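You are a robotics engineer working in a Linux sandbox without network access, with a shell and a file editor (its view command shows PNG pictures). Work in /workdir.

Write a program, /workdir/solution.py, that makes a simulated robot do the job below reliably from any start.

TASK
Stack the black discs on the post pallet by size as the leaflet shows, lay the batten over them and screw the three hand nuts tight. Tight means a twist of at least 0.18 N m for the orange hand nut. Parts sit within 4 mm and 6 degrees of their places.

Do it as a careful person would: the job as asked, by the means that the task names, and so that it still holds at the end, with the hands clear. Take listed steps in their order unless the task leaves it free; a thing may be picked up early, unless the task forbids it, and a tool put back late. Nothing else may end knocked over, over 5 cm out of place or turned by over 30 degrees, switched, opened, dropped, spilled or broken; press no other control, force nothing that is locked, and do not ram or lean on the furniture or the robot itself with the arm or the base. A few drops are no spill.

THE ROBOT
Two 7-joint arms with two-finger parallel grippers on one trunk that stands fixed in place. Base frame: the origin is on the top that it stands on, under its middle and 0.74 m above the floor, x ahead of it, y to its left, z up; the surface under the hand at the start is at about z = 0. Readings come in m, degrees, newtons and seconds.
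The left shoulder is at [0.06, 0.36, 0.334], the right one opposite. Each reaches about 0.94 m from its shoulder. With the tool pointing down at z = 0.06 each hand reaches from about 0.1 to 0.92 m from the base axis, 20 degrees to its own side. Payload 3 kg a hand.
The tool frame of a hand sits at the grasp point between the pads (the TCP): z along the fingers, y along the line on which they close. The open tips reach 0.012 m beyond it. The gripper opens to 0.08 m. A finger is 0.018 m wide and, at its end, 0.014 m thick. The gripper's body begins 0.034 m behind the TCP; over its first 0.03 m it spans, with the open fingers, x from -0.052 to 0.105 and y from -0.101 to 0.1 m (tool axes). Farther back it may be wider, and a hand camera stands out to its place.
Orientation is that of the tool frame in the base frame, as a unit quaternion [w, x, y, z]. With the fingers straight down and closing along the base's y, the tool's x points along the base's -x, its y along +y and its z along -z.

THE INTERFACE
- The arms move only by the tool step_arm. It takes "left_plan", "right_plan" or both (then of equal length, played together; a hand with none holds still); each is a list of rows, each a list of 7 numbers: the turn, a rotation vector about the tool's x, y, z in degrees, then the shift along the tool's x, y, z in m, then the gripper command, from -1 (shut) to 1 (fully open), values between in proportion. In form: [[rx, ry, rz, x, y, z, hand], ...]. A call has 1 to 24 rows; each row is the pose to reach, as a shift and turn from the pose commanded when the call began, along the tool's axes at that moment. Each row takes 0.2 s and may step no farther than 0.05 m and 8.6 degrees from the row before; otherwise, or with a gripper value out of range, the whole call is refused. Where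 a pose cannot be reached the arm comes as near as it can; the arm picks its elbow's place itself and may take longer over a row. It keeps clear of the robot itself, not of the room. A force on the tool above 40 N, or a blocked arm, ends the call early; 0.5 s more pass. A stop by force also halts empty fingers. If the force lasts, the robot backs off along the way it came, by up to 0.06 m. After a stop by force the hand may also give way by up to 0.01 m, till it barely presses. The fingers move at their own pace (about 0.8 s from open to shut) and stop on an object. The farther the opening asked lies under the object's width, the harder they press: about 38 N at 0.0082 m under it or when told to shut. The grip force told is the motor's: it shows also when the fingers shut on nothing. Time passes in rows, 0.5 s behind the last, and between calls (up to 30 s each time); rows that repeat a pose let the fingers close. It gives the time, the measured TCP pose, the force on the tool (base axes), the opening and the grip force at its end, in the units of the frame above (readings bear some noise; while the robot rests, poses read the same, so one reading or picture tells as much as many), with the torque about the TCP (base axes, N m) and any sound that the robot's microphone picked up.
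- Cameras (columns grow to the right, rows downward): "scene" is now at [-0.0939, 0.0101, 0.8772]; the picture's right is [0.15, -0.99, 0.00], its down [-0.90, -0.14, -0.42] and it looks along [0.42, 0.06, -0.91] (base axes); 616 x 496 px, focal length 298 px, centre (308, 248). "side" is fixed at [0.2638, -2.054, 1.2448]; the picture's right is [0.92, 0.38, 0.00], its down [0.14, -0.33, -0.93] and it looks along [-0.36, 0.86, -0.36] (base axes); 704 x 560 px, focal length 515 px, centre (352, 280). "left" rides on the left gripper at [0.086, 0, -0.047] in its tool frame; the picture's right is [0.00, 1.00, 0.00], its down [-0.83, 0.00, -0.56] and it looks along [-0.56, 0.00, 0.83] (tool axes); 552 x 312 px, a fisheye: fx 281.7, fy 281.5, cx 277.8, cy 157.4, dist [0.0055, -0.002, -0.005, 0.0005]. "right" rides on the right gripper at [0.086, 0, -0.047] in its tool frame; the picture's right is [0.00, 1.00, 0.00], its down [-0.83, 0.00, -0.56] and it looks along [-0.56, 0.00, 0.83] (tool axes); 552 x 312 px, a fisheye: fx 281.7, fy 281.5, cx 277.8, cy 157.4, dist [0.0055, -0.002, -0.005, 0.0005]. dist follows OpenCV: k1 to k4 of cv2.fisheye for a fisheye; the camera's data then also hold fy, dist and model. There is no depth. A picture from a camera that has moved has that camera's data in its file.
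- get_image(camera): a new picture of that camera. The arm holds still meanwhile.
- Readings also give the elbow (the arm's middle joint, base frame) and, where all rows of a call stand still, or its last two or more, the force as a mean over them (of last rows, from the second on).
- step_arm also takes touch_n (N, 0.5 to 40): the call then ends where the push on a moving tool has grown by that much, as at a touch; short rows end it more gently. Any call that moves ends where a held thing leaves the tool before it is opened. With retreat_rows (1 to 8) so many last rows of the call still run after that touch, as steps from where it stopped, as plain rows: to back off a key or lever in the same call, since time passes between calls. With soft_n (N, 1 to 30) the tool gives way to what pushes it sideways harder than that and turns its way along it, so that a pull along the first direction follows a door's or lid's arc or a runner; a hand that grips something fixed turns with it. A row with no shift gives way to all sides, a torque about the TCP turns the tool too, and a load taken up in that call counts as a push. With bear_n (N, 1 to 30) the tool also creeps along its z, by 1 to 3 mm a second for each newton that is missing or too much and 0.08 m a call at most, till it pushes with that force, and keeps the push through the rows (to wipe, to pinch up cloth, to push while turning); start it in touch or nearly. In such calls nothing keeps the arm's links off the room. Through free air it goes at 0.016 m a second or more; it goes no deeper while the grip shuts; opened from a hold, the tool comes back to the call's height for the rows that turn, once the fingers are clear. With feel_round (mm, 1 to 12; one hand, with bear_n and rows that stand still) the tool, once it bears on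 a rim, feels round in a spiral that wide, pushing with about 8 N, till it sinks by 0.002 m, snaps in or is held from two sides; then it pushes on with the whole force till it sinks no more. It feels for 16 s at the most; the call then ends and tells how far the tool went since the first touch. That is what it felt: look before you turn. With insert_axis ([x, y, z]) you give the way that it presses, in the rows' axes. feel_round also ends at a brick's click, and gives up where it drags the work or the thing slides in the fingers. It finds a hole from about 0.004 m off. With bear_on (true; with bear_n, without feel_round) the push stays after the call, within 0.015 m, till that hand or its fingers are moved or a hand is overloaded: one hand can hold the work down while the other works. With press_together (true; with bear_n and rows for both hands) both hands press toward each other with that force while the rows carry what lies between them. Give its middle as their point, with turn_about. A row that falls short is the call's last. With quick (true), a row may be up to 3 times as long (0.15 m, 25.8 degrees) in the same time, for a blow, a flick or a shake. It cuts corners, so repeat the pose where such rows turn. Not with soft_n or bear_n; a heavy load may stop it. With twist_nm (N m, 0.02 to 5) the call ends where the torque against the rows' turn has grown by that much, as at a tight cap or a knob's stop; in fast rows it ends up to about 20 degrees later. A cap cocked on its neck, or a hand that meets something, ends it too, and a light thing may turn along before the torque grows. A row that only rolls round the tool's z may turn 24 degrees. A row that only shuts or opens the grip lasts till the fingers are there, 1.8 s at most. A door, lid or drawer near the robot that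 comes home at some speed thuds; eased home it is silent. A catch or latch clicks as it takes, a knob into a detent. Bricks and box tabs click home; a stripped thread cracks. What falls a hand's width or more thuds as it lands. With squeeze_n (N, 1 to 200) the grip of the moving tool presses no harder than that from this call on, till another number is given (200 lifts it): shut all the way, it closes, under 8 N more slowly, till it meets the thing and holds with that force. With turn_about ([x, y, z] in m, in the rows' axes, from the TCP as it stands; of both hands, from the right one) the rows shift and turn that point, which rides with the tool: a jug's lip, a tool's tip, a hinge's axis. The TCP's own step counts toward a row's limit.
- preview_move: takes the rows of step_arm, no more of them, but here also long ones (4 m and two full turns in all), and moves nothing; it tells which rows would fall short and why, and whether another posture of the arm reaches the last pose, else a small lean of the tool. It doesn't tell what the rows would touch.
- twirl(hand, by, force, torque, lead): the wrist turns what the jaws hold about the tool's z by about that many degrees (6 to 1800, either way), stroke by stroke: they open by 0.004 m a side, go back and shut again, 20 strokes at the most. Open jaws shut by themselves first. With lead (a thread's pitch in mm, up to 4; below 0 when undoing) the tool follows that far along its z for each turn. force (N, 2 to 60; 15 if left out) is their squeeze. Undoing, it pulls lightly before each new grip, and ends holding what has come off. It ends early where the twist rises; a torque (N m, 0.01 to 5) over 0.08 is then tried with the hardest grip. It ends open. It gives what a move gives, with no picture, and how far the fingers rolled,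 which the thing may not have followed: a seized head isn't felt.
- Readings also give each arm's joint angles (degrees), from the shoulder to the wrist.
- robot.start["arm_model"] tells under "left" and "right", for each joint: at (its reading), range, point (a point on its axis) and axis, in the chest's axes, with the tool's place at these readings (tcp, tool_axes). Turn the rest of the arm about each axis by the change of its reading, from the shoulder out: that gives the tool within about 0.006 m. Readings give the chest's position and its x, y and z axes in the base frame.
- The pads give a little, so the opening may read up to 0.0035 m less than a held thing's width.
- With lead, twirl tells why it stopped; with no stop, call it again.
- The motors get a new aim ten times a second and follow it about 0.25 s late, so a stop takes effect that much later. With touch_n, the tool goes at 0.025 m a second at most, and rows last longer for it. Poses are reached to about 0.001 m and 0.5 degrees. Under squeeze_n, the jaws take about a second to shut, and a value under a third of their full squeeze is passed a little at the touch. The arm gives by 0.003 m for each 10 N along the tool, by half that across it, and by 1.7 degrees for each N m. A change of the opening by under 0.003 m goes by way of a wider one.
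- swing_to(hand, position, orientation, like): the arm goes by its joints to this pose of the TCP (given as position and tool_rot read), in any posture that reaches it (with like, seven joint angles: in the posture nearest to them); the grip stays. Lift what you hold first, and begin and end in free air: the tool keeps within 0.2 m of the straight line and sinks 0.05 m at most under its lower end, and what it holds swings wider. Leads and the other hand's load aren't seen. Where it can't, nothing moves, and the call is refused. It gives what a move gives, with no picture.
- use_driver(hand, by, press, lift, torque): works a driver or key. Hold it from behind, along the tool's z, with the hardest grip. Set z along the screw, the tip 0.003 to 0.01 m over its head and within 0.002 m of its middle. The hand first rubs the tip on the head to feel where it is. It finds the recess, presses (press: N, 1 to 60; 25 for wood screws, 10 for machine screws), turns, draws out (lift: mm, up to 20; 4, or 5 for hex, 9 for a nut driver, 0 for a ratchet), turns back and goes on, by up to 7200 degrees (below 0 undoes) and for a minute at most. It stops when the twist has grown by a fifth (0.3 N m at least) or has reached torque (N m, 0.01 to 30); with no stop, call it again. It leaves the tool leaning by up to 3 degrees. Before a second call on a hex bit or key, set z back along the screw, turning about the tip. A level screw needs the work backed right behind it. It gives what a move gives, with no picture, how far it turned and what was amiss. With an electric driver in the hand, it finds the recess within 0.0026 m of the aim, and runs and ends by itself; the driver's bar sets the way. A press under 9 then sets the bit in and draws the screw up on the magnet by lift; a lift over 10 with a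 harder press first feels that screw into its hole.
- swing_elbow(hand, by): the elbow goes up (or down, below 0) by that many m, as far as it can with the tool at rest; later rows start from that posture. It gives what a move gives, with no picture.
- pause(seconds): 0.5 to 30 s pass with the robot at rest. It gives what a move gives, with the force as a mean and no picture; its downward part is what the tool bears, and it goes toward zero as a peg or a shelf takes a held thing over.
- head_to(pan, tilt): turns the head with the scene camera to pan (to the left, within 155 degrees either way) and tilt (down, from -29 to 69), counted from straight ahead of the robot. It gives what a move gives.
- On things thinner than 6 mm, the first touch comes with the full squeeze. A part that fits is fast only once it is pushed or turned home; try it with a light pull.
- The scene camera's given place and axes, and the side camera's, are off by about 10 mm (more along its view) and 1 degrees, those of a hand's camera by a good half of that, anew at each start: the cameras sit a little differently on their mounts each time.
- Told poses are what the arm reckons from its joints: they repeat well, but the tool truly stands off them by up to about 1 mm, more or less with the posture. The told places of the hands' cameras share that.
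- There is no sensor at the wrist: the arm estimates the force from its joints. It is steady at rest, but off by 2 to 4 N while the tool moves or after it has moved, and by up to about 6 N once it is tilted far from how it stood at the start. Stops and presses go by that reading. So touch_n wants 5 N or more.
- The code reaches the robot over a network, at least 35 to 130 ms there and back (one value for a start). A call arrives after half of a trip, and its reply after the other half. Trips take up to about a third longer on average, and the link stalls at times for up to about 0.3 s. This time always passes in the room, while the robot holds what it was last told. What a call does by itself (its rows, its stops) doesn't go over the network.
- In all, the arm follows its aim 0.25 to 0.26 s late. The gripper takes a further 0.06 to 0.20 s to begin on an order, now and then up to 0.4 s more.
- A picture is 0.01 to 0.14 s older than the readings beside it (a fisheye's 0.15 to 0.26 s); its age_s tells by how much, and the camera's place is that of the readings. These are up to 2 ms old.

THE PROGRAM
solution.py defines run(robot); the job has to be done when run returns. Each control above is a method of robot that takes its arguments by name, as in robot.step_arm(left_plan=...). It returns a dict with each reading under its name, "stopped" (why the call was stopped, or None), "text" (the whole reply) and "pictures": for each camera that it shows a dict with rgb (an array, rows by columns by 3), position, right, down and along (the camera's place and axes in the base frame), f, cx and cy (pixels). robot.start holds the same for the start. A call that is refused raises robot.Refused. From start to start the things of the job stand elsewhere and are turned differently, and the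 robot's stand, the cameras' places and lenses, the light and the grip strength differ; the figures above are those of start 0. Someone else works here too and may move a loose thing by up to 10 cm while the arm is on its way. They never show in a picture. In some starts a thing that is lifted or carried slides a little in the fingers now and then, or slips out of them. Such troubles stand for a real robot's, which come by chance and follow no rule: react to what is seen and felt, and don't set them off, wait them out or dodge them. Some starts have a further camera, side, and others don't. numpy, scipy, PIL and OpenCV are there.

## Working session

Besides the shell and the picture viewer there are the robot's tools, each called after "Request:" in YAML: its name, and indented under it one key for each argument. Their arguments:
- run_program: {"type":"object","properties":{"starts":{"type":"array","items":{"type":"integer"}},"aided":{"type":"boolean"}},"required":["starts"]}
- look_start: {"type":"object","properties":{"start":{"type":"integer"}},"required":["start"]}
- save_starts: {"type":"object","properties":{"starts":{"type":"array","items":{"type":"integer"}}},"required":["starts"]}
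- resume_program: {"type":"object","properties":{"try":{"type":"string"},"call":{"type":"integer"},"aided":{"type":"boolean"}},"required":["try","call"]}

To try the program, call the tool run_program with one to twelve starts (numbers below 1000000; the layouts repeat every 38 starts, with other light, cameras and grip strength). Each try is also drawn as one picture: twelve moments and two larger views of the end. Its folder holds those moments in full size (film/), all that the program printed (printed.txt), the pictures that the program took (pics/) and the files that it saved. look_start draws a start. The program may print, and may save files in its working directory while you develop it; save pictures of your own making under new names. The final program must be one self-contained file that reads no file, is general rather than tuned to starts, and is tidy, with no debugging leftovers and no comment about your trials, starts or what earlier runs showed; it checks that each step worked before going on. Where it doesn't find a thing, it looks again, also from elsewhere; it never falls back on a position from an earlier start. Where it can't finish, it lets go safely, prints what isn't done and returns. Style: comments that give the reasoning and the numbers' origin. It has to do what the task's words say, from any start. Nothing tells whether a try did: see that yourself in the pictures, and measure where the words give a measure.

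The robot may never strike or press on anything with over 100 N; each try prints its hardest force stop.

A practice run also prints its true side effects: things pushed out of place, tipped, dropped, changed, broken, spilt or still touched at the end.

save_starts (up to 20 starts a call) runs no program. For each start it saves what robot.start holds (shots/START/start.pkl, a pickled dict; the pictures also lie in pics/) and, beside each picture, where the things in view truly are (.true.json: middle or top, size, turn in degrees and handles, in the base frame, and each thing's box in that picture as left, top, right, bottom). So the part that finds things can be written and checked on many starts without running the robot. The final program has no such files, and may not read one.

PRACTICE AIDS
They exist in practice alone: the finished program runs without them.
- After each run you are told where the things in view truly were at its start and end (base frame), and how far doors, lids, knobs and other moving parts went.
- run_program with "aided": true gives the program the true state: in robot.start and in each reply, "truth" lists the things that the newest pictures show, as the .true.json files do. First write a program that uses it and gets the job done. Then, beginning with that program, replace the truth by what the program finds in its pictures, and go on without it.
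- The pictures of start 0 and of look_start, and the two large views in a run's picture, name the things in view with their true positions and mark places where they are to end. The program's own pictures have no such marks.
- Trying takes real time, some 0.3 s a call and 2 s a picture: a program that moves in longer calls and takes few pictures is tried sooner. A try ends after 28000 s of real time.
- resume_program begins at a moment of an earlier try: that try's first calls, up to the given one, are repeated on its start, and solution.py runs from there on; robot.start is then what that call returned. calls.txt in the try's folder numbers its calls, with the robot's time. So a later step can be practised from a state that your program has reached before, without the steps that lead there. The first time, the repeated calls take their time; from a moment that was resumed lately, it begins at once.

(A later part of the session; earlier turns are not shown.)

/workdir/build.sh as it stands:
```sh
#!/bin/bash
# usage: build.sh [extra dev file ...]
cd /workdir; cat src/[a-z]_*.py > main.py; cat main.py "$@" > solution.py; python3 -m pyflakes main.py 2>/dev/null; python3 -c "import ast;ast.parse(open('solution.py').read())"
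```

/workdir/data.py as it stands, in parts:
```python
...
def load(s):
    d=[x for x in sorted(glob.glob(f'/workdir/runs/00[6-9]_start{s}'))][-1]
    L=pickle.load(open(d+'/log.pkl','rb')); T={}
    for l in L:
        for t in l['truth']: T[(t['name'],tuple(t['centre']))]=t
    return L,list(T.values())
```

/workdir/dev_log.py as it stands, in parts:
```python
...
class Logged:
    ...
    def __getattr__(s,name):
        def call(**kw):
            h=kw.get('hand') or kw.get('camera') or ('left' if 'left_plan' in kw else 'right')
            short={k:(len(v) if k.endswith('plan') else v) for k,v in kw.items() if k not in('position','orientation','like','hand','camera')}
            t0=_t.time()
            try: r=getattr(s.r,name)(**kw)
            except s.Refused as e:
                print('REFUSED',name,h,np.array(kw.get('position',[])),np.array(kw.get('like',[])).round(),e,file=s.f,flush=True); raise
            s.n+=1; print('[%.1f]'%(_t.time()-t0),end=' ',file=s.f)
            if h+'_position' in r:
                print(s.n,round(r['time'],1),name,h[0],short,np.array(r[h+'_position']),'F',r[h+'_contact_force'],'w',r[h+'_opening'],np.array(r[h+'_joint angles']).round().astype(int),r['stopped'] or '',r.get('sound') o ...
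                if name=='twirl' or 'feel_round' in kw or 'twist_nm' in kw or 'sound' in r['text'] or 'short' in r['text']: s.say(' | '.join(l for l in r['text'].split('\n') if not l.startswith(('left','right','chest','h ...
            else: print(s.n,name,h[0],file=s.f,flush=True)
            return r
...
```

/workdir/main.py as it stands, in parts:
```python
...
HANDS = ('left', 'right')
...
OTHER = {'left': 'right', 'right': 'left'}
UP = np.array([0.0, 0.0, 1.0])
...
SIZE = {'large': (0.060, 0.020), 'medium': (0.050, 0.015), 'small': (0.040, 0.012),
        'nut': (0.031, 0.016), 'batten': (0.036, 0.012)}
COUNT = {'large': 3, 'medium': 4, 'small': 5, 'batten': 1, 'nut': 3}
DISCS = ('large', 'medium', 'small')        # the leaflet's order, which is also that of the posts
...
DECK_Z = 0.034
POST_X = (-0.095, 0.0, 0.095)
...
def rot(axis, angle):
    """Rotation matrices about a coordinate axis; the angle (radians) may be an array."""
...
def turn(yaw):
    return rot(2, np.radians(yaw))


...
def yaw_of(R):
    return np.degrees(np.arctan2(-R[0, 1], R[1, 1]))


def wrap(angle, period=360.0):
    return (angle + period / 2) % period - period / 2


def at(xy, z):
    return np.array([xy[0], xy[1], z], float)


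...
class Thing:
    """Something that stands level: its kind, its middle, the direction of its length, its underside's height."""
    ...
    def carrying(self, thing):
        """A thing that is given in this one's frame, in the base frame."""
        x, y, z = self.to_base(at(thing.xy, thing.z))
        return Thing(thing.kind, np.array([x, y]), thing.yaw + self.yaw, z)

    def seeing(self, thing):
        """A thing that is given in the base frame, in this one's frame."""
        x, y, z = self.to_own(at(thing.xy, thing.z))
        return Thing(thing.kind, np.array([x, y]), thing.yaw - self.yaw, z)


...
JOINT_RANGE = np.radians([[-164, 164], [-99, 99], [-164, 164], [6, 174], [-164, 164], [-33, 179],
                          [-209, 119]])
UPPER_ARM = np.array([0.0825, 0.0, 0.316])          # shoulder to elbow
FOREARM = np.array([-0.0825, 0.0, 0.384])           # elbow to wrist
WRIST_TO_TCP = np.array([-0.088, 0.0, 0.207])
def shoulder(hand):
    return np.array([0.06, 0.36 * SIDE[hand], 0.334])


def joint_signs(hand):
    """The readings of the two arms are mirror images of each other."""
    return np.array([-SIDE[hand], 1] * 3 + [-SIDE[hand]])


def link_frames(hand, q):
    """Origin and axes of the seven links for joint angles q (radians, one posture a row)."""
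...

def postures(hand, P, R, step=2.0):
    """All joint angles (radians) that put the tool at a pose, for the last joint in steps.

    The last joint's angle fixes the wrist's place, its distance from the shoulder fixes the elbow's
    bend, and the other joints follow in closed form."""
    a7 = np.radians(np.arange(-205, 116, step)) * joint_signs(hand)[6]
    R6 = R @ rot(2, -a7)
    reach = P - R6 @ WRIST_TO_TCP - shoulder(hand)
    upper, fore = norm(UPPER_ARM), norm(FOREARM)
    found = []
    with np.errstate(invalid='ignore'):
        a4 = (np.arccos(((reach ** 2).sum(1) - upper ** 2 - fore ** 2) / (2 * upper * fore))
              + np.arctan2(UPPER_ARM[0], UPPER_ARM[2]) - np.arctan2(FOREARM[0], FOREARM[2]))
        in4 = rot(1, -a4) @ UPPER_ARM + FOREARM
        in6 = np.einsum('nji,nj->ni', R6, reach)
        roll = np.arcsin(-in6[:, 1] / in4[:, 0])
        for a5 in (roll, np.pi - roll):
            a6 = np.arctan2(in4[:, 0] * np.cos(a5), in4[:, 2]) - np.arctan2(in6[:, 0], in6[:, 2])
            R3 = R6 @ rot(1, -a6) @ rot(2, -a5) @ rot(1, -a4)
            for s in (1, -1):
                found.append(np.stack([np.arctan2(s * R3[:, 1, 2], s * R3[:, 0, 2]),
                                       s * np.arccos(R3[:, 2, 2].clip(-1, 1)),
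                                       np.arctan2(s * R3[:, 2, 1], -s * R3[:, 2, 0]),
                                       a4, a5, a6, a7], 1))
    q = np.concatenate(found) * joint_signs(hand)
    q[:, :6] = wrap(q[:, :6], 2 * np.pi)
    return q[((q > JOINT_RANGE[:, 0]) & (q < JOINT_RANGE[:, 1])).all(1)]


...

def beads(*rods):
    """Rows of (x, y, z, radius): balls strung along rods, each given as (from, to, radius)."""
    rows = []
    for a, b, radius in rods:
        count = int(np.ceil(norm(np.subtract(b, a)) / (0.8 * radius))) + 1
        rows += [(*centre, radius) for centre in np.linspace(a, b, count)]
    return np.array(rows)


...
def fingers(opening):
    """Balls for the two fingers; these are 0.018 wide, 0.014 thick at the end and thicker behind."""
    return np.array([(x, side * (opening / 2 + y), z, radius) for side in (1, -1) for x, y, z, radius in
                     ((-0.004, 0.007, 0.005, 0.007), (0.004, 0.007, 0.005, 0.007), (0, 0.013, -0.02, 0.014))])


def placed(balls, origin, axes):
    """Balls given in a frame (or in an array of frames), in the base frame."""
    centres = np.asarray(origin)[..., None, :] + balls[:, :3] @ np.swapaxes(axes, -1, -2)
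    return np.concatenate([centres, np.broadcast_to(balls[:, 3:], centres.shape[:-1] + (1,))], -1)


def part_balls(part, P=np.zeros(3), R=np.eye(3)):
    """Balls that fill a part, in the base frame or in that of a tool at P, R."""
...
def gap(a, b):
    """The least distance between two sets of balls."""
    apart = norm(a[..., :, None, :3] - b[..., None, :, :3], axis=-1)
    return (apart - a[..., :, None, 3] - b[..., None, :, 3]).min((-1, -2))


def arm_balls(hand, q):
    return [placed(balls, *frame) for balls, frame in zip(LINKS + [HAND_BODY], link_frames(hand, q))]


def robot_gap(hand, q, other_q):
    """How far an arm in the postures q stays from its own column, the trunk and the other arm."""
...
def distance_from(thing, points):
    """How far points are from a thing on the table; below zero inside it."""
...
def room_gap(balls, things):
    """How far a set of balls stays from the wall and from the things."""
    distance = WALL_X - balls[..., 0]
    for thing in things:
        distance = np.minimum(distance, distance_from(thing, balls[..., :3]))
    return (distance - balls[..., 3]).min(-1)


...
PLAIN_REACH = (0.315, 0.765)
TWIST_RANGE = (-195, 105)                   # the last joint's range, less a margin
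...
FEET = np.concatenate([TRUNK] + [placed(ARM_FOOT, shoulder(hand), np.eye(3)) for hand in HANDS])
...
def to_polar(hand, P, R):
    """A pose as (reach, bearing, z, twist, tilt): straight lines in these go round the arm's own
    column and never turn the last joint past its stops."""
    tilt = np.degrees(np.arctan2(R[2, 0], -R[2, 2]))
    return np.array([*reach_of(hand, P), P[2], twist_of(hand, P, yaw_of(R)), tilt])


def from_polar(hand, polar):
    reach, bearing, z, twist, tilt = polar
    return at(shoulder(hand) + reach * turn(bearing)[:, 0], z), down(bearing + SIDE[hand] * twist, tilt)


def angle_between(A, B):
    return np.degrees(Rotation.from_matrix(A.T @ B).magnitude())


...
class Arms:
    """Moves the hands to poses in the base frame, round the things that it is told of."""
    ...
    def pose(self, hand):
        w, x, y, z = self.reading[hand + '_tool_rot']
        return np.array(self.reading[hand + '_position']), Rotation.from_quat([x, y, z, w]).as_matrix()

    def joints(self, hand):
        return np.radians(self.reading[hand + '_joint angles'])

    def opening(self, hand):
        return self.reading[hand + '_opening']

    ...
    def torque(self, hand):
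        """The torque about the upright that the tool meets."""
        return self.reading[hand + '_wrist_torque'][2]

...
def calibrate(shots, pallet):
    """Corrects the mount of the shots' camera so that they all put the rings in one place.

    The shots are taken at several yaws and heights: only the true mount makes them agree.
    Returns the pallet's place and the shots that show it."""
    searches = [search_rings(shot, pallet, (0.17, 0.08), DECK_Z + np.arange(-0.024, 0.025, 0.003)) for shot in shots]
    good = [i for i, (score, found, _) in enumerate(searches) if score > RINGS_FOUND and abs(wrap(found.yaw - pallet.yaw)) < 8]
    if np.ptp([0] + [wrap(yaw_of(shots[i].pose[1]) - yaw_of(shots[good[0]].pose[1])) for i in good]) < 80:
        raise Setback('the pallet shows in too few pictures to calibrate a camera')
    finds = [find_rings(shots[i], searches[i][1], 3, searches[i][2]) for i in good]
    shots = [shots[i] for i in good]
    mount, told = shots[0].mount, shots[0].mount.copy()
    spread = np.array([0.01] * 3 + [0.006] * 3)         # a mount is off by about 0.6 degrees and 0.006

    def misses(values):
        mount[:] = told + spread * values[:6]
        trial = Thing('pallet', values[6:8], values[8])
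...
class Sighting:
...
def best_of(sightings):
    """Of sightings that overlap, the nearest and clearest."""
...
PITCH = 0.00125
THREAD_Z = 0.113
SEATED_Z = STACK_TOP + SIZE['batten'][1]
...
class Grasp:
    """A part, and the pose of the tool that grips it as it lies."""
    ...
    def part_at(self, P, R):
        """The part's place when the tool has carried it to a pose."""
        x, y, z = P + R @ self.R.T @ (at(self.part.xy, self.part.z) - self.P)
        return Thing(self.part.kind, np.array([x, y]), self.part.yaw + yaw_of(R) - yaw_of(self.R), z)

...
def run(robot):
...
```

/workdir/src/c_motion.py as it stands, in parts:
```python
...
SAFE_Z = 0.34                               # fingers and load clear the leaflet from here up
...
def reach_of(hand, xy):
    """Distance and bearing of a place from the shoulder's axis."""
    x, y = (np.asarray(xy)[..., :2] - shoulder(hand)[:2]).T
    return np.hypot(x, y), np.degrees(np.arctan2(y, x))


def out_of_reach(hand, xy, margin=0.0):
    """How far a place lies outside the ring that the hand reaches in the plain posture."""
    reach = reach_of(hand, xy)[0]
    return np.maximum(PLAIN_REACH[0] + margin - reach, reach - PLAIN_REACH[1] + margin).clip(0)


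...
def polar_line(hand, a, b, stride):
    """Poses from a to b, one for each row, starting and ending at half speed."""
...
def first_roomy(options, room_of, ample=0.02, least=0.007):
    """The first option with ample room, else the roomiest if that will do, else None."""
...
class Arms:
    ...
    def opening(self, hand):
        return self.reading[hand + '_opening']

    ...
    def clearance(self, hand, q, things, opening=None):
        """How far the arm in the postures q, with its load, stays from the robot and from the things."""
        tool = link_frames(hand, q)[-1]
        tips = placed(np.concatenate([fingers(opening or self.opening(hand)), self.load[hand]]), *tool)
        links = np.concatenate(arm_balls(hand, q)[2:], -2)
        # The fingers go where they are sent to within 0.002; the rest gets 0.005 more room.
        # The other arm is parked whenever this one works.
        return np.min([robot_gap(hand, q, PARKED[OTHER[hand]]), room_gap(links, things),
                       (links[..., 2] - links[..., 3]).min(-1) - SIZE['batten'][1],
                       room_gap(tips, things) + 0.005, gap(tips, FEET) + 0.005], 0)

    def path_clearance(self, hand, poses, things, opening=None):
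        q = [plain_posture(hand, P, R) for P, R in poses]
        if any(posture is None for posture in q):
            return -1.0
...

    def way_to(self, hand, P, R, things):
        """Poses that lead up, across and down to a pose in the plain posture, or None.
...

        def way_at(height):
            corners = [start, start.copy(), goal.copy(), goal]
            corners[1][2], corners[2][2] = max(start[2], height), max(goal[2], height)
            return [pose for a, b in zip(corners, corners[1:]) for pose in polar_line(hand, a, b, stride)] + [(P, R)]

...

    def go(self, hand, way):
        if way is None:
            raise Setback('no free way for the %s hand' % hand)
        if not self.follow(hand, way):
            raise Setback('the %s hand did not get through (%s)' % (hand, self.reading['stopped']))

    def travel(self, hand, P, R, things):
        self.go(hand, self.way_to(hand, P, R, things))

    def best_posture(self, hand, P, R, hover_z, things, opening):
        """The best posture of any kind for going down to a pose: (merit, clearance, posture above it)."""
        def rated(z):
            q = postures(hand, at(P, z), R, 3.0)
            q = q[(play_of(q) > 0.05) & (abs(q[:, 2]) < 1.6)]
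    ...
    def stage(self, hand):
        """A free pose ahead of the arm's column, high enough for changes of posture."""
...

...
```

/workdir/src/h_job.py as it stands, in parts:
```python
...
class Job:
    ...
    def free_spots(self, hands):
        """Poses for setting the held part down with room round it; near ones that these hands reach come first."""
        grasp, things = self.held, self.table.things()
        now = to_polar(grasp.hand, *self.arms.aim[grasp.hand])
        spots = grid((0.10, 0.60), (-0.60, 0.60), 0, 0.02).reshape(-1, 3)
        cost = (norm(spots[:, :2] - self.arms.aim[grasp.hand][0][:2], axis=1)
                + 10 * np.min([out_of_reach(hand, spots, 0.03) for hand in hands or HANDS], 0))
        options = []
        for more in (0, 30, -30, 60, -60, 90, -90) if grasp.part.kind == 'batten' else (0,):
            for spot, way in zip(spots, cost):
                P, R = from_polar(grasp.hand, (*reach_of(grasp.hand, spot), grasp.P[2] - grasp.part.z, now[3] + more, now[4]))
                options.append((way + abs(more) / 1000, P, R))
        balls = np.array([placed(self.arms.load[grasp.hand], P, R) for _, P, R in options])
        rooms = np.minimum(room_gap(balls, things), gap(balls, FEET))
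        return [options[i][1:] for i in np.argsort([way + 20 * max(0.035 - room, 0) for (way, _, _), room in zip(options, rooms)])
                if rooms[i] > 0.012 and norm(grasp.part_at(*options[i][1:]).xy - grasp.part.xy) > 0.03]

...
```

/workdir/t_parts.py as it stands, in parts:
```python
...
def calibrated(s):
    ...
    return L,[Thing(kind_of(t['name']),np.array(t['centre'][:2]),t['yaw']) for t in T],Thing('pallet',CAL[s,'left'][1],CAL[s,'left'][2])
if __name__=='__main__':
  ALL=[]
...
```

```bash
        seat.z = max(seat.z - PITCH * turned / 360, SEATED_Z)
        self.turned[seat] = self.turned.get(seat, 0) + turned
        if not -0.006 < arms.opening(hand) - SIZE['nut'][0] < 0.003:
            raise Setback('the nut is not between the fingers')
        return turned

    def tighten(self, seat):
        """Runs a nut down and tightens it."""
        arms, table = self.arms, self.table
        if self.setbacks:
            self.recover()
        hand, _ = self.look_at(seat)
        xy = table.pallet.carrying(seat).xy
        first, span = self.stroke_range(hand, xy)
        P, R = from_polar(hand, (*reach_of(hand, xy), seat.z + GRIP_Z['nut'], first, 0))
        arms.jaws[hand] = NUT_OPENING
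        table.move(hand, at(P, POST_TOP + 0.026), R)
        arms.settle(hand, xy)
        if not arms.lower(hand, P[2]):
            raise Setback('the fingers met something on their way down')
        # While it runs free, a light grip does; that slips before the pallet would turn.
        while self.turned.get(seat, 0) < FREE_TURNS - 30:
            by = min(span, FREE_TURNS - self.turned.get(seat, 0))
            turned = self.stroke(hand, seat, by, 24, squeeze_n=15)
            if turned < by - 15:
                raise Setback('the hand was stopped while turning')
            arms.roll(hand, -by, 24, NUT_OPENING)
        # The twist reading drifts with the wrist's angle, but the drop on letting go is the nut's own.
        step = 6
        for _ in range(16):
            arms.grip(hand, 0, squeeze_n=200)
            turned = self.stroke(hand, seat, 12 * step, step, twist_nm=0.28)
            step, gripped = 3 if arms.reading['stopped'] else 6, arms.torque(hand)
            arms.grip(hand, NUT_OPENING)
            if abs(gripped - arms.torque(hand)) >= TIGHT:
                break
            arms.straight(hand, at(P, seat.z + GRIP_Z['nut']), R)
        else:
            raise Setback('it does not get tight')
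        arms.rise(hand, OVER_Z)
        arms.straighten(hand, table.things())

    # ---- The whole ----

    def persist(self, name, step, *arguments):
        """Tries a step till it works. Returns whether it did."""
        for self.setbacks in range(TRIES):
            try:
                step(*arguments)
                return True
            except (Setback, self.robot.Refused) as trouble:
                print('%s: %s' % (name, trouble))
        return False

    def begin(self):
        """Gets both hands up and out of the way, and finds everything."""
        self.recover()
        for hand in HANDS:
            self.arms.rise(hand, PARK[hand][0][2])
        for hand in HANDS:
            self.table.park(hand)
        self.table.find_all(2 if self.setbacks else 1)

    def finish(self):
        """Leaves the hands empty and clear of the work."""
        self.recover()
        for hand in HANDS:
            self.table.park(hand)
E
cat > src/i_run.py <<'E'


def run(robot):
    job = Job(robot)
    job.turned = {}
    places = seats()
    nuts = places[-3:]

    def place(seat):
        job.mount(seat)
        job.table.mounted.append(seat)

    steps = [('find the pallet and the parts', job.begin)]
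    steps += [('put on ' + name_of(seat), place, seat) for seat in places]
    steps += [('tighten ' + name_of(seat), job.tighten, seat) for seat in nuts]
    steps += [('check ' + name_of(seat), job.tighten, seat) for seat in nuts[:2]]
    while steps and job.persist(*steps[0]):
        steps.pop(0)
    job.persist('clear the hands', job.finish)
    print('Not done: ' + '; '.join(step[0] for step in steps) if steps else 'Done.')
E
python3 - <<'E'
p='/workdir/src/c_motion.py'; s=open(p).read()
s=s.replace("""        feet = np.concatenate([TRUNK] + [placed(ARM_FOOT, shoulder(h), np.eye(3)) for h in HANDS])
""","").replace("gap(tips, feet)","gap(tips, FEET)")
s=s.replace("NO_LOAD = np.zeros((0, 4))\n","NO_LOAD = np.zeros((0, 4))\nFEET = np.concatenate([TRUNK] + [placed(ARM_FOOT, shoulder(hand), np.eye(3)) for hand in HANDS])\n")
open(p,'w').write(s)
E
./build.sh; python3 -c "
import json;T=json.load(open('things.json'));print(type(T),len(T)); k=list(T)[0] if isinstance(T,dict) else 0; print(str(T[k])[:600])"; cat runs/021_start0/log.txt | tail -12 | cut -c1-260
```

```text
<class 'dict'> 38
[['pallet', [0.418, 0.099], -82.0, [0.3, 0.14, 0.124]], ['large', [0.195, 0.408], -44.0, [0.06, 0.06, 0.02]], ['large', [0.281, -0.154], -141.0, [0.06, 0.06, 0.02]], ['large', [0.49, 0.328], 36.0, [0.06, 0.06, 0.02]], ['medium', [0.361, -0.318], -3.0, [0.05, 0.05, 0.015]], ['medium', [0.359, 0.372], -158.0, [0.05, 0.05, 0.015]], ['medium', [0.528, -0.234], 81.0, [0.05, 0.05, 0.015]], ['medium', [0.387, 0.571], -15.0, [0.05, 0.05, 0.015]], ['small', [0.28, 0.507], -12.0, [0.04, 0.04, 0.012]], ['small', [0.387, -0.192], 93.0, [0.04, 0.04, 0.012]], ['small', [0.52, -0.124], -114.0, [0.04, 0.04, 0
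[1.7] 40 get_image r
   # [([0.418, 0.099, 0.062], -93.0), ([0.418, 0.099, 0.114], 97.0)]
[4.9] 41 708.4 step_arm r {'right_plan': 2} [0.4181 0.099  0.1201] F [1.0, 1.3, -0.1] w 0.0296 [ 52  24   0 120   0  36  67]  
   # 10 yaw -15.1 T [-0.21, 0.01, 0.36] w 0.0296 38.5
[4.1] 42 709.4 step_arm r {'right_plan': 2} [0.4177 0.0988 0.1203] F [0.8, -0.8, 0.4] w 0.0296 [ 53  24  -1 121   0  36  75]  
   # 11 yaw -23.2 T [0.44, 0.01, 0.25] w 0.0296 37.9
[1.8] 43 get_image r
   # [([0.418, 0.099, 0.062], -93.0), ([0.418, 0.099, 0.114], 96.0)]
[3.0] 44 710.9 step_arm r {'right_plan': 1} [0.4177 0.0987 0.1203] F [1.2, -0.5, 0.7] w 0.0398 [ 53  24  -1 121   0  36  76]  
   # [0.16, -0.05, -0.08]
[1.4] 45 get_image r
   # [([0.418, 0.099, 0.062], -93.0), ([0.418, 0.099, 0.114], 96.0)]
```

```bash
cd /workdir && cat > mkworld.py <<'E'
from t_parts import *
W={}
for s in range(38):
    L,T,pal=calibrated(s); S=[l['shot'] for l in L if l['name']=='survey']; lf=find_leaflet(S)
    F=best_of([x for sh in S for x in find_parts(sh,bodies_of([pal,lf]))])
    c=[sum(x.part.kind==k for x in F) for k in COUNT]
    if c!=[3,4,5,1,3]: print(s,c)
    W[s]=[(t.kind,t.xy,t.yaw) for t in [pal,lf]+[x.part for x in F]]
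pickle.dump(W,open('world.pkl','wb'))
A=np.array([t[1] for w in W.values() for t in w[2:]]); print(A.min(0),A.max(0))
E
python3 mkworld.py
cat > fake.py <<'E'
import sys,pickle,time,io,contextlib,traceback
exec(open('main.py').read())
np.set_printoptions(precision=3,suppress=True,linewidth=200)
W=pickle.load(open('world.pkl','rb'))
class Refused(Exception): pass
class Fake:
    Refused=Refused
    def __init__(s,n,trouble=0,seed=0):
        T=[Thing(k,xy.copy(),y) for k,xy,y in W[n]]; s.pal,s.leaf,s.parts=T[0],T[1],T[2:]; s.on=[]; s.rng=np.random.default_rng(n+1000*seed); s.trouble=trouble
        st=pickle.load(open(f'shots/{n}/start.pkl','rb')); s.q={h:np.radians(st[h+'_joint angles']) for h in HANDS}
        s.pose={h:link_frames(h,s.q[h])[-1] for h in HANDS}; s.w={h:0.08 for h in HANDS}; s.held=None; s.t=0; s.calls=0; s.pics=0; s.tq=0; s.ang={}; s.ev=[]; s.room=(1,''); s.start=s.read()
    def read(s,stopped=None):
        r={'stopped':stopped,'time':s.t,'text':''}
        for h in HANDS:
            x,y,z,w=Rotation.from_matrix(s.pose[h][1]).as_quat(); r.update({h+'_position':s.pose[h][0].tolist(),h+'_tool_rot':[w,x,y,z],h+'_opening':s.w[h],h+'_joint angles':np.degrees(s.q[h]).tolist(),h+'_wrist_torque':[0,0,s.tq]})
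        return r
    def pause(s,seconds): s.t+=seconds; return s.read()
    def get_image(s,camera): s.pics+=1; return {'pictures':{camera:None}}
    def check(s,h,what):
        links=np.concatenate(arm_balls(h,s.q[h])[2:]); T=[s.pal,s.leaf]+s.parts+s.on
        tips=placed(fingers(s.w[h]),*s.pose[h]); T2=[t for t in T if distance_from(t,s.pose[h][0])>0.025 or t.kind=='leaflet']
        if s.held and s.held.hand==h and s.held.part not in s.on: tips=np.concatenate([tips,part_balls(s.held.part_at(*s.pose[h]))]); T2=[t for t in T2 if s.pose[h][0][2]>0.16 or s.pose[h][0][2]<0.08 or t.kind=='leaflet']
        for g,n in ((robot_gap(h,s.q[h],s.q[OTHER[h]]),'robot'),(room_gap(links,T if s.pose[h][0][2]>0.1 or s.pose[h][0][2]<0.09 else [s.leaf]),'links'),(room_gap(tips,T2),'tips')):
            if g<s.room[0]: s.room=(g,n+' '+what+' t=%d'%s.t+str(s.pose[h][0]))
    def shove(s,t):
        for _ in range(200):
            n=replace(t,xy=t.xy+s.rng.uniform(0.04,0.1)*turn(s.rng.uniform(0,360))[:2,0],yaw=t.yaw+s.rng.uniform(-20,20),z=0.0)
            b=part_balls(n) if t.kind!='pallet' else placed(beads(*[((-.13,y,.017),(.13,y,.017),.02) for y in(-.05,0,.05)]),at(n.xy,0),turn(n.yaw))
            if room_gap(b,[o for o in [s.pal,s.leaf]+s.parts if o is not t])>0.004 and gap(b,FEET)>0.03 and 0.02<n.xy[0]<0.62 and abs(n.xy[1])<0.68:
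                if t.kind=='pallet':
                    for o in s.on: m=n.carrying(t.seeing(o)); o.xy,o.yaw=m.xy,m.yaw
                t.xy,t.yaw,t.z=n.xy,n.yaw,0.0; return True
    def step_arm(s,touch_n=None,twist_nm=None,**kw):
        h='left' if 'left_plan' in kw else 'right'; rows=np.array(kw[h+'_plan']); P0,R0=s.pose[h]; s.calls+=1; s.t+=0.6; prev=np.zeros(7)
        assert 1<=len(rows)<=24
        for row in rows:
            da=angle_between(*[Rotation.from_rotvec(r[:3],degrees=True).as_matrix() for r in(prev,row)])
            assert norm(row[3:6]-prev[3:6])<=0.05 and da<=(24.001 if not row[:2].any() else 8.6),(row,prev); prev=row
        for row in rows:
            P,R=P0+R0@row[3:6],R0@Rotation.from_rotvec(row[:3],degrees=True).as_matrix(); s.t+=0.2
            w=(row[6]+1)*0.04; p,r=s.pose[h]
            if s.held and s.held.hand==h:
                g=s.held; part=g.part_at(P,R)
                if w>0.001:
                    s.t+=0.4; s.held=None; s.tq=0; s.w[h]=w
                    if g.part not in s.on:
                        part=g.part_at(p,r); own=s.pal.seeing(part)
                        if part.z>0.03:
                            assert min(norm(own.xy-(x,0)) for x in POST_X)<0.002,own
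                            if part.kind in DISCS: part.z=DECK_Z+sum(o.kind==part.kind for o in s.on)*SIZE[part.kind][1]
                            s.on.append(part)
                        else: assert abs(part.z)<0.002,part; s.parts.append(part); s.ev.append('set-'+part.kind[0])
                elif g.part in s.on:
                    a=s.ang[g.part]=s.ang.get(g.part,0)+wrap(yaw_of(r)-yaw_of(R)); s.tq=max(0,a-2170)*0.013; g.part.z=max(SEATED_Z,THREAD_Z-a/360*PITCH)
                    if twist_nm and s.tq>twist_nm: s.ang[g.part]=2200; return s.read('twist')
                elif part.kind=='nut' and P[2]>0.1 and part.z<THREAD_Z and P[2]<p[2]-1e-6 and touch_n: return s.read('touch')
                elif s.rng.random()<s.trouble*0.002 and P[2]>0.04:
                    part=g.part_at(p,r)
                    if s.shove(part): s.parts.append(part); s.held=None; s.w[h]=0; s.ev.append('DROP'); return s.read('lost')
            elif w<0.001 and s.w[h]>0.001:
                s.t+=0.8; c=[t for t in s.parts+s.on if distance_from(t,P-0.008*UP)<0.002]; s.w[h]=0
                if c:
                    s.held=Grasp(h,c[-1],P,R); s.w[h]=SIZE[c[-1].kind][0]-0.001
                    if c[-1] in s.parts: s.parts.remove(c[-1])
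            else: s.w[h]=w
            Q=postures(h,P,R,1.0)
            if not len(Q) or norm(Q-s.q[h],axis=1).min()>0.7: s.ev.append('SHORT'); return s.read()
            s.q[h]=Q[(norm(Q-s.q[h],axis=1)+0.3*(abs(Q[:,2])+abs(Q[:,4]))*(abs(s.q[h][4])<0.9)).argmin()]; s.pose[h]=(P,R); s.check(h,'row')
        if s.rng.random()<s.trouble*0.004 and s.pose[h][0][2]>0.15 and s.parts:
            t=s.pal if s.rng.random()<0.2 else s.parts[s.rng.integers(len(s.parts))]
            if s.shove(t): s.ev.append('MOVE-'+t.kind[0])
        return s.read()
    def swing_to(s,hand,position,orientation,like):
        q0=s.q[hand]; s.t+=2.5; s.calls+=1
        if abs(np.radians(like)-q0).max()>0.6 and 'swing' not in s.ev[-1:]: s.ev.append('swing')
        for q in np.linspace(q0,np.radians(like),5): s.q[hand]=q; s.pose[hand]=link_frames(hand,q)[-1]; s.check(hand,'swing')
        return s.read()
class Shot:
    def __init__(s,pic,pose,opening,mount): s.pose,s.mount=pose,mount
    def clear_of(s,*a): pass
def told_mount(*a): return np.zeros(6)
def search_rings(*a): return 1,replace(F.pal),0
def find_leaflet(*a): return replace(F.leaf)
def calibrate(shots,p):
    Y=[yaw_of(s.pose[1]) for s in shots if s.pose[0][2]<0.3]
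    if len(Y)<4 or np.ptp(np.unwrap(Y,period=360))<170: F.ev.append('cal'+str(np.round(Y)))
    return replace(F.pal),shots
def learn_print(*a): pass
def bodies_of(t): return []
def find_parts(shot,hid,z=0): return [Sighting(replace(t),0,1,1,.4) for t in F.parts if z==0]
def align_print(shot,p,*a): return 1,replace(F.pal)
def count_discs(shot,xy,kind): return sum(t.kind==kind for t in F.on)
def sight_part(shot,g,clear):
    c=[t for t in F.parts+F.on+([F.held.part_at(*shot.pose)] if F.held else []) if norm(at(t.xy-g.xy,t.z-g.z))<0.008]
    return Sighting(replace(c[-1],yaw=g.yaw+wrap(c[-1].yaw-g.yaw,180)),0,1,1,.1) if c else Sighting(g,0,0,1,.1)
if __name__=='__main__':
    trouble,seed=float(sys.argv[1]),int(sys.argv[2])
    for n in map(int,sys.argv[3:]):
        F=Fake(n,trouble,seed); t0=time.time(); o=io.StringIO()
        try:
            with contextlib.redirect_stdout(o): run(F)
        except Exception: o.write(traceback.format_exc()[-700:])
        print(n,'sim %d calls %d pics %d cpu %d on %d'%(F.t,F.calls,F.pics,time.time()-t0,len(F.on)),'room %.3f %s'%F.room,' '.join(F.ev),'|',o.getvalue().strip().replace('\n',' / ')[:900],flush=True)
E
(python3 fake.py 0 0 0 2 > o1.txt & python3 fake.py 0 0 1 3 > o2.txt; wait); cat o1.txt o2.txt
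```

```text
[ 0.01 -0.67] [0.65 0.68]
0 sim 778 calls 251 pics 104 cpu 33 on 0 room 0.081 links swing t=2[0.57  0.193 0.303] swing SHORT SHORT SHORT SHORT SHORT SHORT | find the pallet and the parts: no free way for the right hand / find the pallet and the parts: the right hand did not get through (None) / find the pallet and the parts: the right hand did not get through (None) / find the pallet and the parts: the right hand did not get through (None) / find the pallet and the parts: the right hand did not get through (None) / find the pallet and the parts: the right hand did not get through (None) / find the pallet and the parts: the right hand did not get through (None) / Not done: find the pallet and the parts; put on large disc 1; put on large disc 2; put on large disc 3; put on medium disc 1; put on medium disc 2; put on medium disc 3; put on medium disc 4; put on small disc 1; put on small disc 2; put on small disc 3; put on small disc 4; put on small disc 5; put on the batten; put on the nut on the large post; put on the nut on the medium post; p
2 sim 767 calls 247 pics 104 cpu 29 on 0 room 0.027 tips row t=0[0.644 0.13  0.294] SHORT SHORT SHORT SHORT SHORT SHORT | find the pallet and the parts: no free way for the right hand / find the pallet and the parts: the right hand did not get through (None) / find the pallet and the parts: the right hand did not get through (None) / find the pallet and the parts: the right hand did not get through (None) / find the pallet and the parts: the right hand did not get through (None) / find the pallet and the parts: the right hand did not get through (None) / find the pallet and the parts: the right hand did not get through (None) / Not done: find the pallet and the parts; put on large disc 1; put on large disc 2; put on large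 disc 3; put on medium disc 1; put on medium disc 2; put on medium disc 3; put on medium disc 4; put on small disc 1; put on small disc 2; put on small disc 3; put on small disc 4; put on small disc 5; put on the batten; put on the nut on the large post; put on the nut on the medium post; p
1 sim 5 calls 3 pics 0 cpu 1 on 0 room 0.041 tips row t=0[0.662 0.047 0.318] SHORT | find the pallet and the parts: the left hand did not get through (None) / find the pallet and the parts: no free way for the left hand / find the pallet and the parts: no free way for the left hand / find the pallet and the parts: no free way for the left hand / find the pallet and the parts: no free way for the left hand / find the pallet and the parts: no free way for the left hand / find the pallet and the parts: no free way for the left hand / clear the hands: no free way for the left hand / clear the hands: no free way for the left hand / clear the hands: no free way for the left hand / clear the hands: no free way for the left hand / clear the hands: no free way for the left hand / clear the hands: no free way for the left hand / clear the hands: no free way for the left hand / Not done: find the pallet and the parts; put on large disc 1; put on large disc 2; put on large disc 3; p
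3 sim 779 calls 248 pics 104 cpu 32 on 0 room 0.066 links row t=3[0.659 0.186 0.42 ] SHORT SHORT SHORT SHORT SHORT SHORT | find the pallet and the parts: no free way for the right hand / find the pallet and the parts: the right hand did not get through (None) / find the pallet and the parts: the right hand did not get through (None) / find the pallet and the parts: the right hand did not get through (None) / find the pallet and the parts: the right hand did not get through (None) / find the pallet and the parts: the right hand did not get through (None) / find the pallet and the parts: the right hand did not get through (None) / Not done: find the pallet and the parts; put on large disc 1; put on large disc 2; put on large disc 3; put on medium disc 1; put on medium disc 2; put on medium disc 3; put on medium disc 4; put on small disc 1; put on small disc 2; put on small disc 3; put on small disc 4; put on small disc 5; put on the batten; put on the nut on the large post; put on the nut on the medium post; p
```

```bash
cd /workdir && python3 - <<'E'
p='src/b_arm.py'; s=open(p).read()
a=s.index('def postures'); b=s.index('def beads')
s=s[:a]+'''def wrist_places(hand, P, R, step):
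    """For a tool pose and the last joint's angle in steps: that angle, the axes of the link before it,
    the way from the shoulder to the wrist, and the elbow's bend that spans it."""
    a7 = np.radians(np.arange(-205, 116, step)) * joint_signs(hand)[6]
    R6 = R @ rot(2, -a7)
    reach = P - R6 @ WRIST_TO_TCP - shoulder(hand)
    upper, fore = norm(UPPER_ARM), norm(FOREARM)
    cosine = ((reach ** 2).sum(1) - upper ** 2 - fore ** 2) / (2 * upper * fore)
    a4 = np.arccos(cosine.clip(-1, 1)) + np.arctan2(UPPER_ARM[0], UPPER_ARM[2]) - np.arctan2(FOREARM[0], FOREARM[2])
    return [values[abs(cosine) < 1] for values in (a7, R6, reach, a4)]


def play_of(q):
    """How far (radians) postures stay from the nearest joint stop."""
    return np.minimum(q - JOINT_RANGE[:, 0], JOINT_RANGE[:, 1] - q).min(-1)


def as_readings(hand, angles):
    """Those of these postures that lie within the joints' ranges, signed as the robot reads them."""
    q = angles * joint_signs(hand)
    q[:, :6] = wrap(q[:, :6], 2 * np.pi)
    return q[play_of(q) > 0]


def postures(hand, P, R, step=2.0):
    """All joint angles (radians) that put the tool at a pose."""
    a7, R6, reach, a4 = wrist_places(hand, P, R, step)
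    in4 = rot(1, -a4) @ UPPER_ARM + FOREARM
    in6 = np.einsum('nji,nj->ni', R6, reach)
    sine = -in6[:, 1] / in4[:, 0]
    roll, found = np.arcsin(sine.clip(-1, 1)), []
    for a5 in (roll, np.pi - roll):
        a6 = np.arctan2(in4[:, 0] * np.cos(a5), in4[:, 2]) - np.arctan2(in6[:, 0], in6[:, 2])
        R3 = R6 @ rot(1, -a6) @ rot(2, -a5) @ rot(1, -a4)
        for s in (1, -1):
            found.append(np.stack([np.arctan2(s * R3[:, 1, 2], s * R3[:, 0, 2]), s * np.arccos(R3[:, 2, 2].clip(-1, 1)),
                                   np.arctan2(s * R3[:, 2, 1], -s * R3[:, 2, 0]), a4, a5, a6, a7], 1)[abs(sine) < 1])
    return as_readings(hand, np.concatenate(found))


def plain_posture(hand, P, R):
    """The posture with the elbow straight up and the forearm hardly rolled, or None."""
    a7, R6, reach, a4 = wrist_places(hand, P, R, 1.0)
    in2 = UPPER_ARM + rot(1, a4) @ FOREARM
    a1 = np.arctan2(reach[:, 1], reach[:, 0])
    a2 = np.arctan2(norm(reach[:, :2], axis=1), reach[:, 2]) - np.arctan2(in2[:, 0], in2[:, 2])
    # The two joints that remain must make up this turn, which they can only where its entry [2, 1] is nil.
    rest = rot(1, -a2 - a4) @ rot(2, -a1) @ R6
    a5, a6 = np.arctan2(-rest[:, 0, 1], rest[:, 1, 1]), np.arctan2(-rest[:, 2, 0], rest[:, 2, 2])
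    miss = abs(rest[:, 2, 1]) + (abs(a5) > 1.0)
    q = as_readings(hand, np.stack([a1, a2, 0 * a1, a4, a5, a6, a7], 1)[miss.argsort()[:(miss < 0.012).sum()]])
    return q[0] if len(q) else None


'''+s[b:]
open(p,'w').write(s)
p='fake.py'; s=open(p).read()
a=s.index("            Q=postures(h,P,R,1.0)"); b=s.index("        if s.rng.random()<s.trouble*0.004")
s=s[:a]+'''            q=plain_posture(h,P,R)
            if q is None or abs(q-s.q[h]).max()>0.7:
                Q=postures(h,P,R,1.0)
                if not len(Q) or norm(Q-s.q[h],axis=1).min()>0.7: s.ev.append('SHORT'); return s.read()
                q=Q[norm(Q-s.q[h],axis=1).argmin()]
            s.q[h]=q; s.pose[h]=(P,R); s.check(h,'row')
'''+s[b:]
s=s.replace("[:900]","[:500]")
open(p,'w').write(s)
E
./build.sh; cat > t16.py <<'E'
exec(open('main.py').read()); import time
rng=np.random.default_rng(0); e=[];n=0;t=time.time()
for i in range(2000):
    h=HANDS[i%2]; P,R=from_polar(h,(rng.uniform(*PLAIN_REACH),rng.uniform(-90,90),rng.uniform(0.02,0.25),rng.uniform(*TWIST_RANGE),0 if i%4<2 else rng.uniform(-15,30)))
    q=plain_posture(h,P,R)
    if q is None:
        if i%4<2: print(to_polar(h,P,R))
        n+=1; continue
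    p,r=link_frames(h,q)[-1]; e.append((norm(p-P),angle_between(r,R)))
print(n,np.max(e,0),time.time()-t)
E
python3 t16.py | tail; (python3 fake.py 0 0 0 2 > o1.txt & python3 fake.py 0 0 1 3 > o2.txt; wait); cat o1.txt o2.txt
```

```text
74 [0.00190505 0.54786751] 1.536972999572754
0 sim 1139 calls 460 pics 95 cpu 35 on 16 room 0.007 tips row t=193[0.35  0.189 0.141] swing set-l swing set-l set-l set-l set-m set-s set-n set-n | put on large disc 3: no free way for the right hand / put on the nut on the small post: no free way for the right hand / Done.
2 sim 1057 calls 433 pics 86 cpu 23 on 16 room -0.002 tips row t=538[0.361 0.212 0.139] set-l set-m set-m set-n set-n set-n set-n set-n | put on the nut on the small post: no free way for the right hand / Done.bash:  4854 Killed                     python3 fake.py 0 0 1 3 > o2.txt
```

```bash
cd /workdir && python3 - <<'E'
p='src/h_job.py'; s=open(p).read()
s=s.replace("rooms = np.minimum(room_gap(balls, things), gap(balls, FEET))","rooms = room_gap(balls, things)")
open(p,'w').write(s)
p='fake.py'; s=open(p).read()
s=s.replace("if __name__=='__main__':","""import os
if os.environ.get('V'):
    _pick=Job.pick
    def pick(s,g):
        print('  pick',g.hand,g.part.kind,g.part.xy,to_polar(g.hand,g.P,g.R),'final' if g.final else 'cramped' if g.posture is not None else '',file=sys.stderr); _pick(s,g)
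    Job.pick=pick
    _go=Arms.go
    def go(s,h,way):
        if way is None: print('  NOWAY',h,to_polar(h,*s.aim[h]),[f.name for f in traceback.extract_stack()][-6:],file=sys.stderr)
        _go(s,h,way)
    Arms.go=go
if __name__=='__main__':""")
open(p,'w').write(s)
E
./build.sh; V=1 python3 fake.py 0 0 0
```

```text
0 sim 1139 calls 460 pics 95 cpu 31 on 16 room 0.007 tips row t=193[0.35  0.189 0.141] swing set-l swing set-l set-l set-l set-m set-s set-n set-n | put on large disc 3: no free way for the right hand / put on the nut on the small post: no free way for the right hand / Done.  pick left large [0.49  0.328] [ 0.431 -4.268  0.02  49.268  0.   ] final
  pick left large [ 0.281 -0.153] [  0.559 -66.678   0.02   36.678   0.   ] final
  pick left large [0.196 0.409] [ 0.145 19.591  0.022 40.409 20.   ] cramped
  pick right large [0.18 0.28] [  0.651  79.38    0.022 -25.62  -15.   ] 
  pick right large [0.18 0.24] [   0.612   78.69     0.022 -176.31    15.   ] 
  NOWAY right [  0.612  78.69    0.064 -25.62  -15.   ] ['fetch', 'pick', 'pick', 'move', 'travel', 'go']
  pick right large [0.18 0.24] [   0.612   78.69     0.022 -176.31    15.   ] 
  pick right large [0.14 0.24] [   0.605   82.405    0.022 -172.595   15.   ] 
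  pick right large [0.14 0.2 ] [   0.566   81.87     0.02  -188.13     0.   ] final
  pick right medium [ 0.528 -0.234] [ 0.485 15.089  0.017 45.089  0.   ] final
  pick left medium [0.387 0.57 ] [ 0.389 32.763  0.017 42.237  0.   ] final
  pick left medium [ 0.362 -0.318] [  0.742 -66.022   0.017  51.022   0.   ] final
  pick left medium [0.359 0.373] [ 0.3    2.414  0.017 -2.414  0.   ] 
  pick left medium [0.42 0.36] [ 0.36   0.     0.017 45.     0.   ] final
  pick left small [ 0.387 -0.192] [  0.642 -59.354   0.016  44.354   0.   ] final
  pick left small [0.421 0.45 ] [ 0.372 13.927  0.016 46.073  0.   ] final
  pick left small [ 0.519 -0.124] [  0.667 -46.496   0.016  31.496   0.   ] final
  pick right small [ 0.414 -0.417] [ 0.358 -9.168  0.016 50.832  0.   ] final
  pick left small [0.281 0.507] [  0.265  33.639   0.018 -33.639  15.   ] 
  pick left small [0.36 0.54] [ 0.35  30.964  0.016 44.036  0.   ] final
  pick left batten [0.181 0.079] [  0.324 -63.396   0.016  44.55    0.   ] final
  pick left nut [ 0.246 -0.06 ] [  0.459 -66.136   0.016  51.136   0.   ] final
  pick left nut [ 0.161 -0.023] [  0.396 -75.275   0.016  15.275   0.   ] final
  pick right nut [0.246 0.326] [  0.711  74.803   0.018  -0.197 -15.   ] 
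  pick right nut [0.28 0.32] [   0.715   72.072    0.018 -167.928   15.   ] 
  NOWAY right [  0.715  72.072   0.06   -0.197 -15.   ] ['fetch', 'pick', 'pick', 'move', 'travel', 'go']
  pick right nut [0.28 0.32] [   0.715   72.072    0.018 -167.928   15.   ] 
  pick right nut [0.28 0.28] [ 0.677 71.03   0.016 56.03   0.   ] final
```

```bash
cd /workdir && python3 - <<'E'
p='src/c_motion.py'; s=open(p).read()
a=s.index('        def way_at(height)'); b=s.index('    def go(self')
s=s[:a]+'''        def way_at(height, reaches):
            corners = np.array([start] * 3 + [goal] * 3)
            corners[1:5, 0] = corners[1:5, 0].clip(*reaches)       # near its column an arm has little room to rise
            corners[2:4, 2] = corners[2:4, 2].clip(height)
            return [pose for a, b in zip(corners, corners[1:]) for pose in polar_line(hand, a, b, stride)] + [(P, R)]

        ways = (way_at(height, reaches) for reaches in (PLAIN_REACH, (0, 1)) for height in (0.16, 0.24, SAFE_Z, 0.10, 0.06))
        ends = self.path_clearance(hand, [self.aim[hand], (P, R)], things)
        return first_roomy(ways, lambda way: self.path_clearance(hand, way, things), np.clip(ends - 0.002, 0.006, 0.03), 0.006)

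'''+s[b:]
s=s.replace('''    def travel(self, hand, P, R, things):
        self.go(hand, self.way_to(hand, P, R, things))
''','''    def travel(self, hand, P, R, things):
        way = self.way_to(hand, P, R, things)
        if way is None and not len(self.load[hand]):
            self.go(hand, self.way_to(hand, *self.stage(hand), things))
            way = self.way_to(hand, P, R, things)
        self.go(hand, way)
''')
s=s.replace("fingers(opening or self.opening(hand))","fingers(opening or self.jaws[hand] or self.opening(hand))")
open(p,'w').write(s)
p='src/h_job.py'; s=open(p).read()
s=s.replace('''        cost = (norm(spots[:, :2] - self.arms.aim[grasp.hand][0][:2], axis=1)
                + 10 * np.min([out_of_reach(hand, spots, 0.03) for hand in hands or HANDS], 0))
''','''        # Near one arm's column, that arm is too cramped and is in the way of the other.
        short = np.max([(PLAIN_REACH[0] + 0.03 - reach_of(hand, spots)[0]).clip(0) for hand in HANDS], 0)
        beyond = np.min([out_of_reach(hand, spots, 0.03) for hand in hands or HANDS], 0)
        cost = norm(spots[:, :2] - self.arms.aim[grasp.hand][0][:2], axis=1) + 10 * np.maximum(short, beyond)
''')
open(p,'w').write(s)
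E
./build.sh; (python3 fake.py 0 0 $(seq 0 18) > o1.txt & python3 fake.py 0 0 $(seq 19 37) > o2.txt; wait) ; cat o1.txt o2.txt | cut -c1-330
```

```text
Still running in the background as job /tmp/bash_jobs.1000/9c1777477484 (pid 4897).
```

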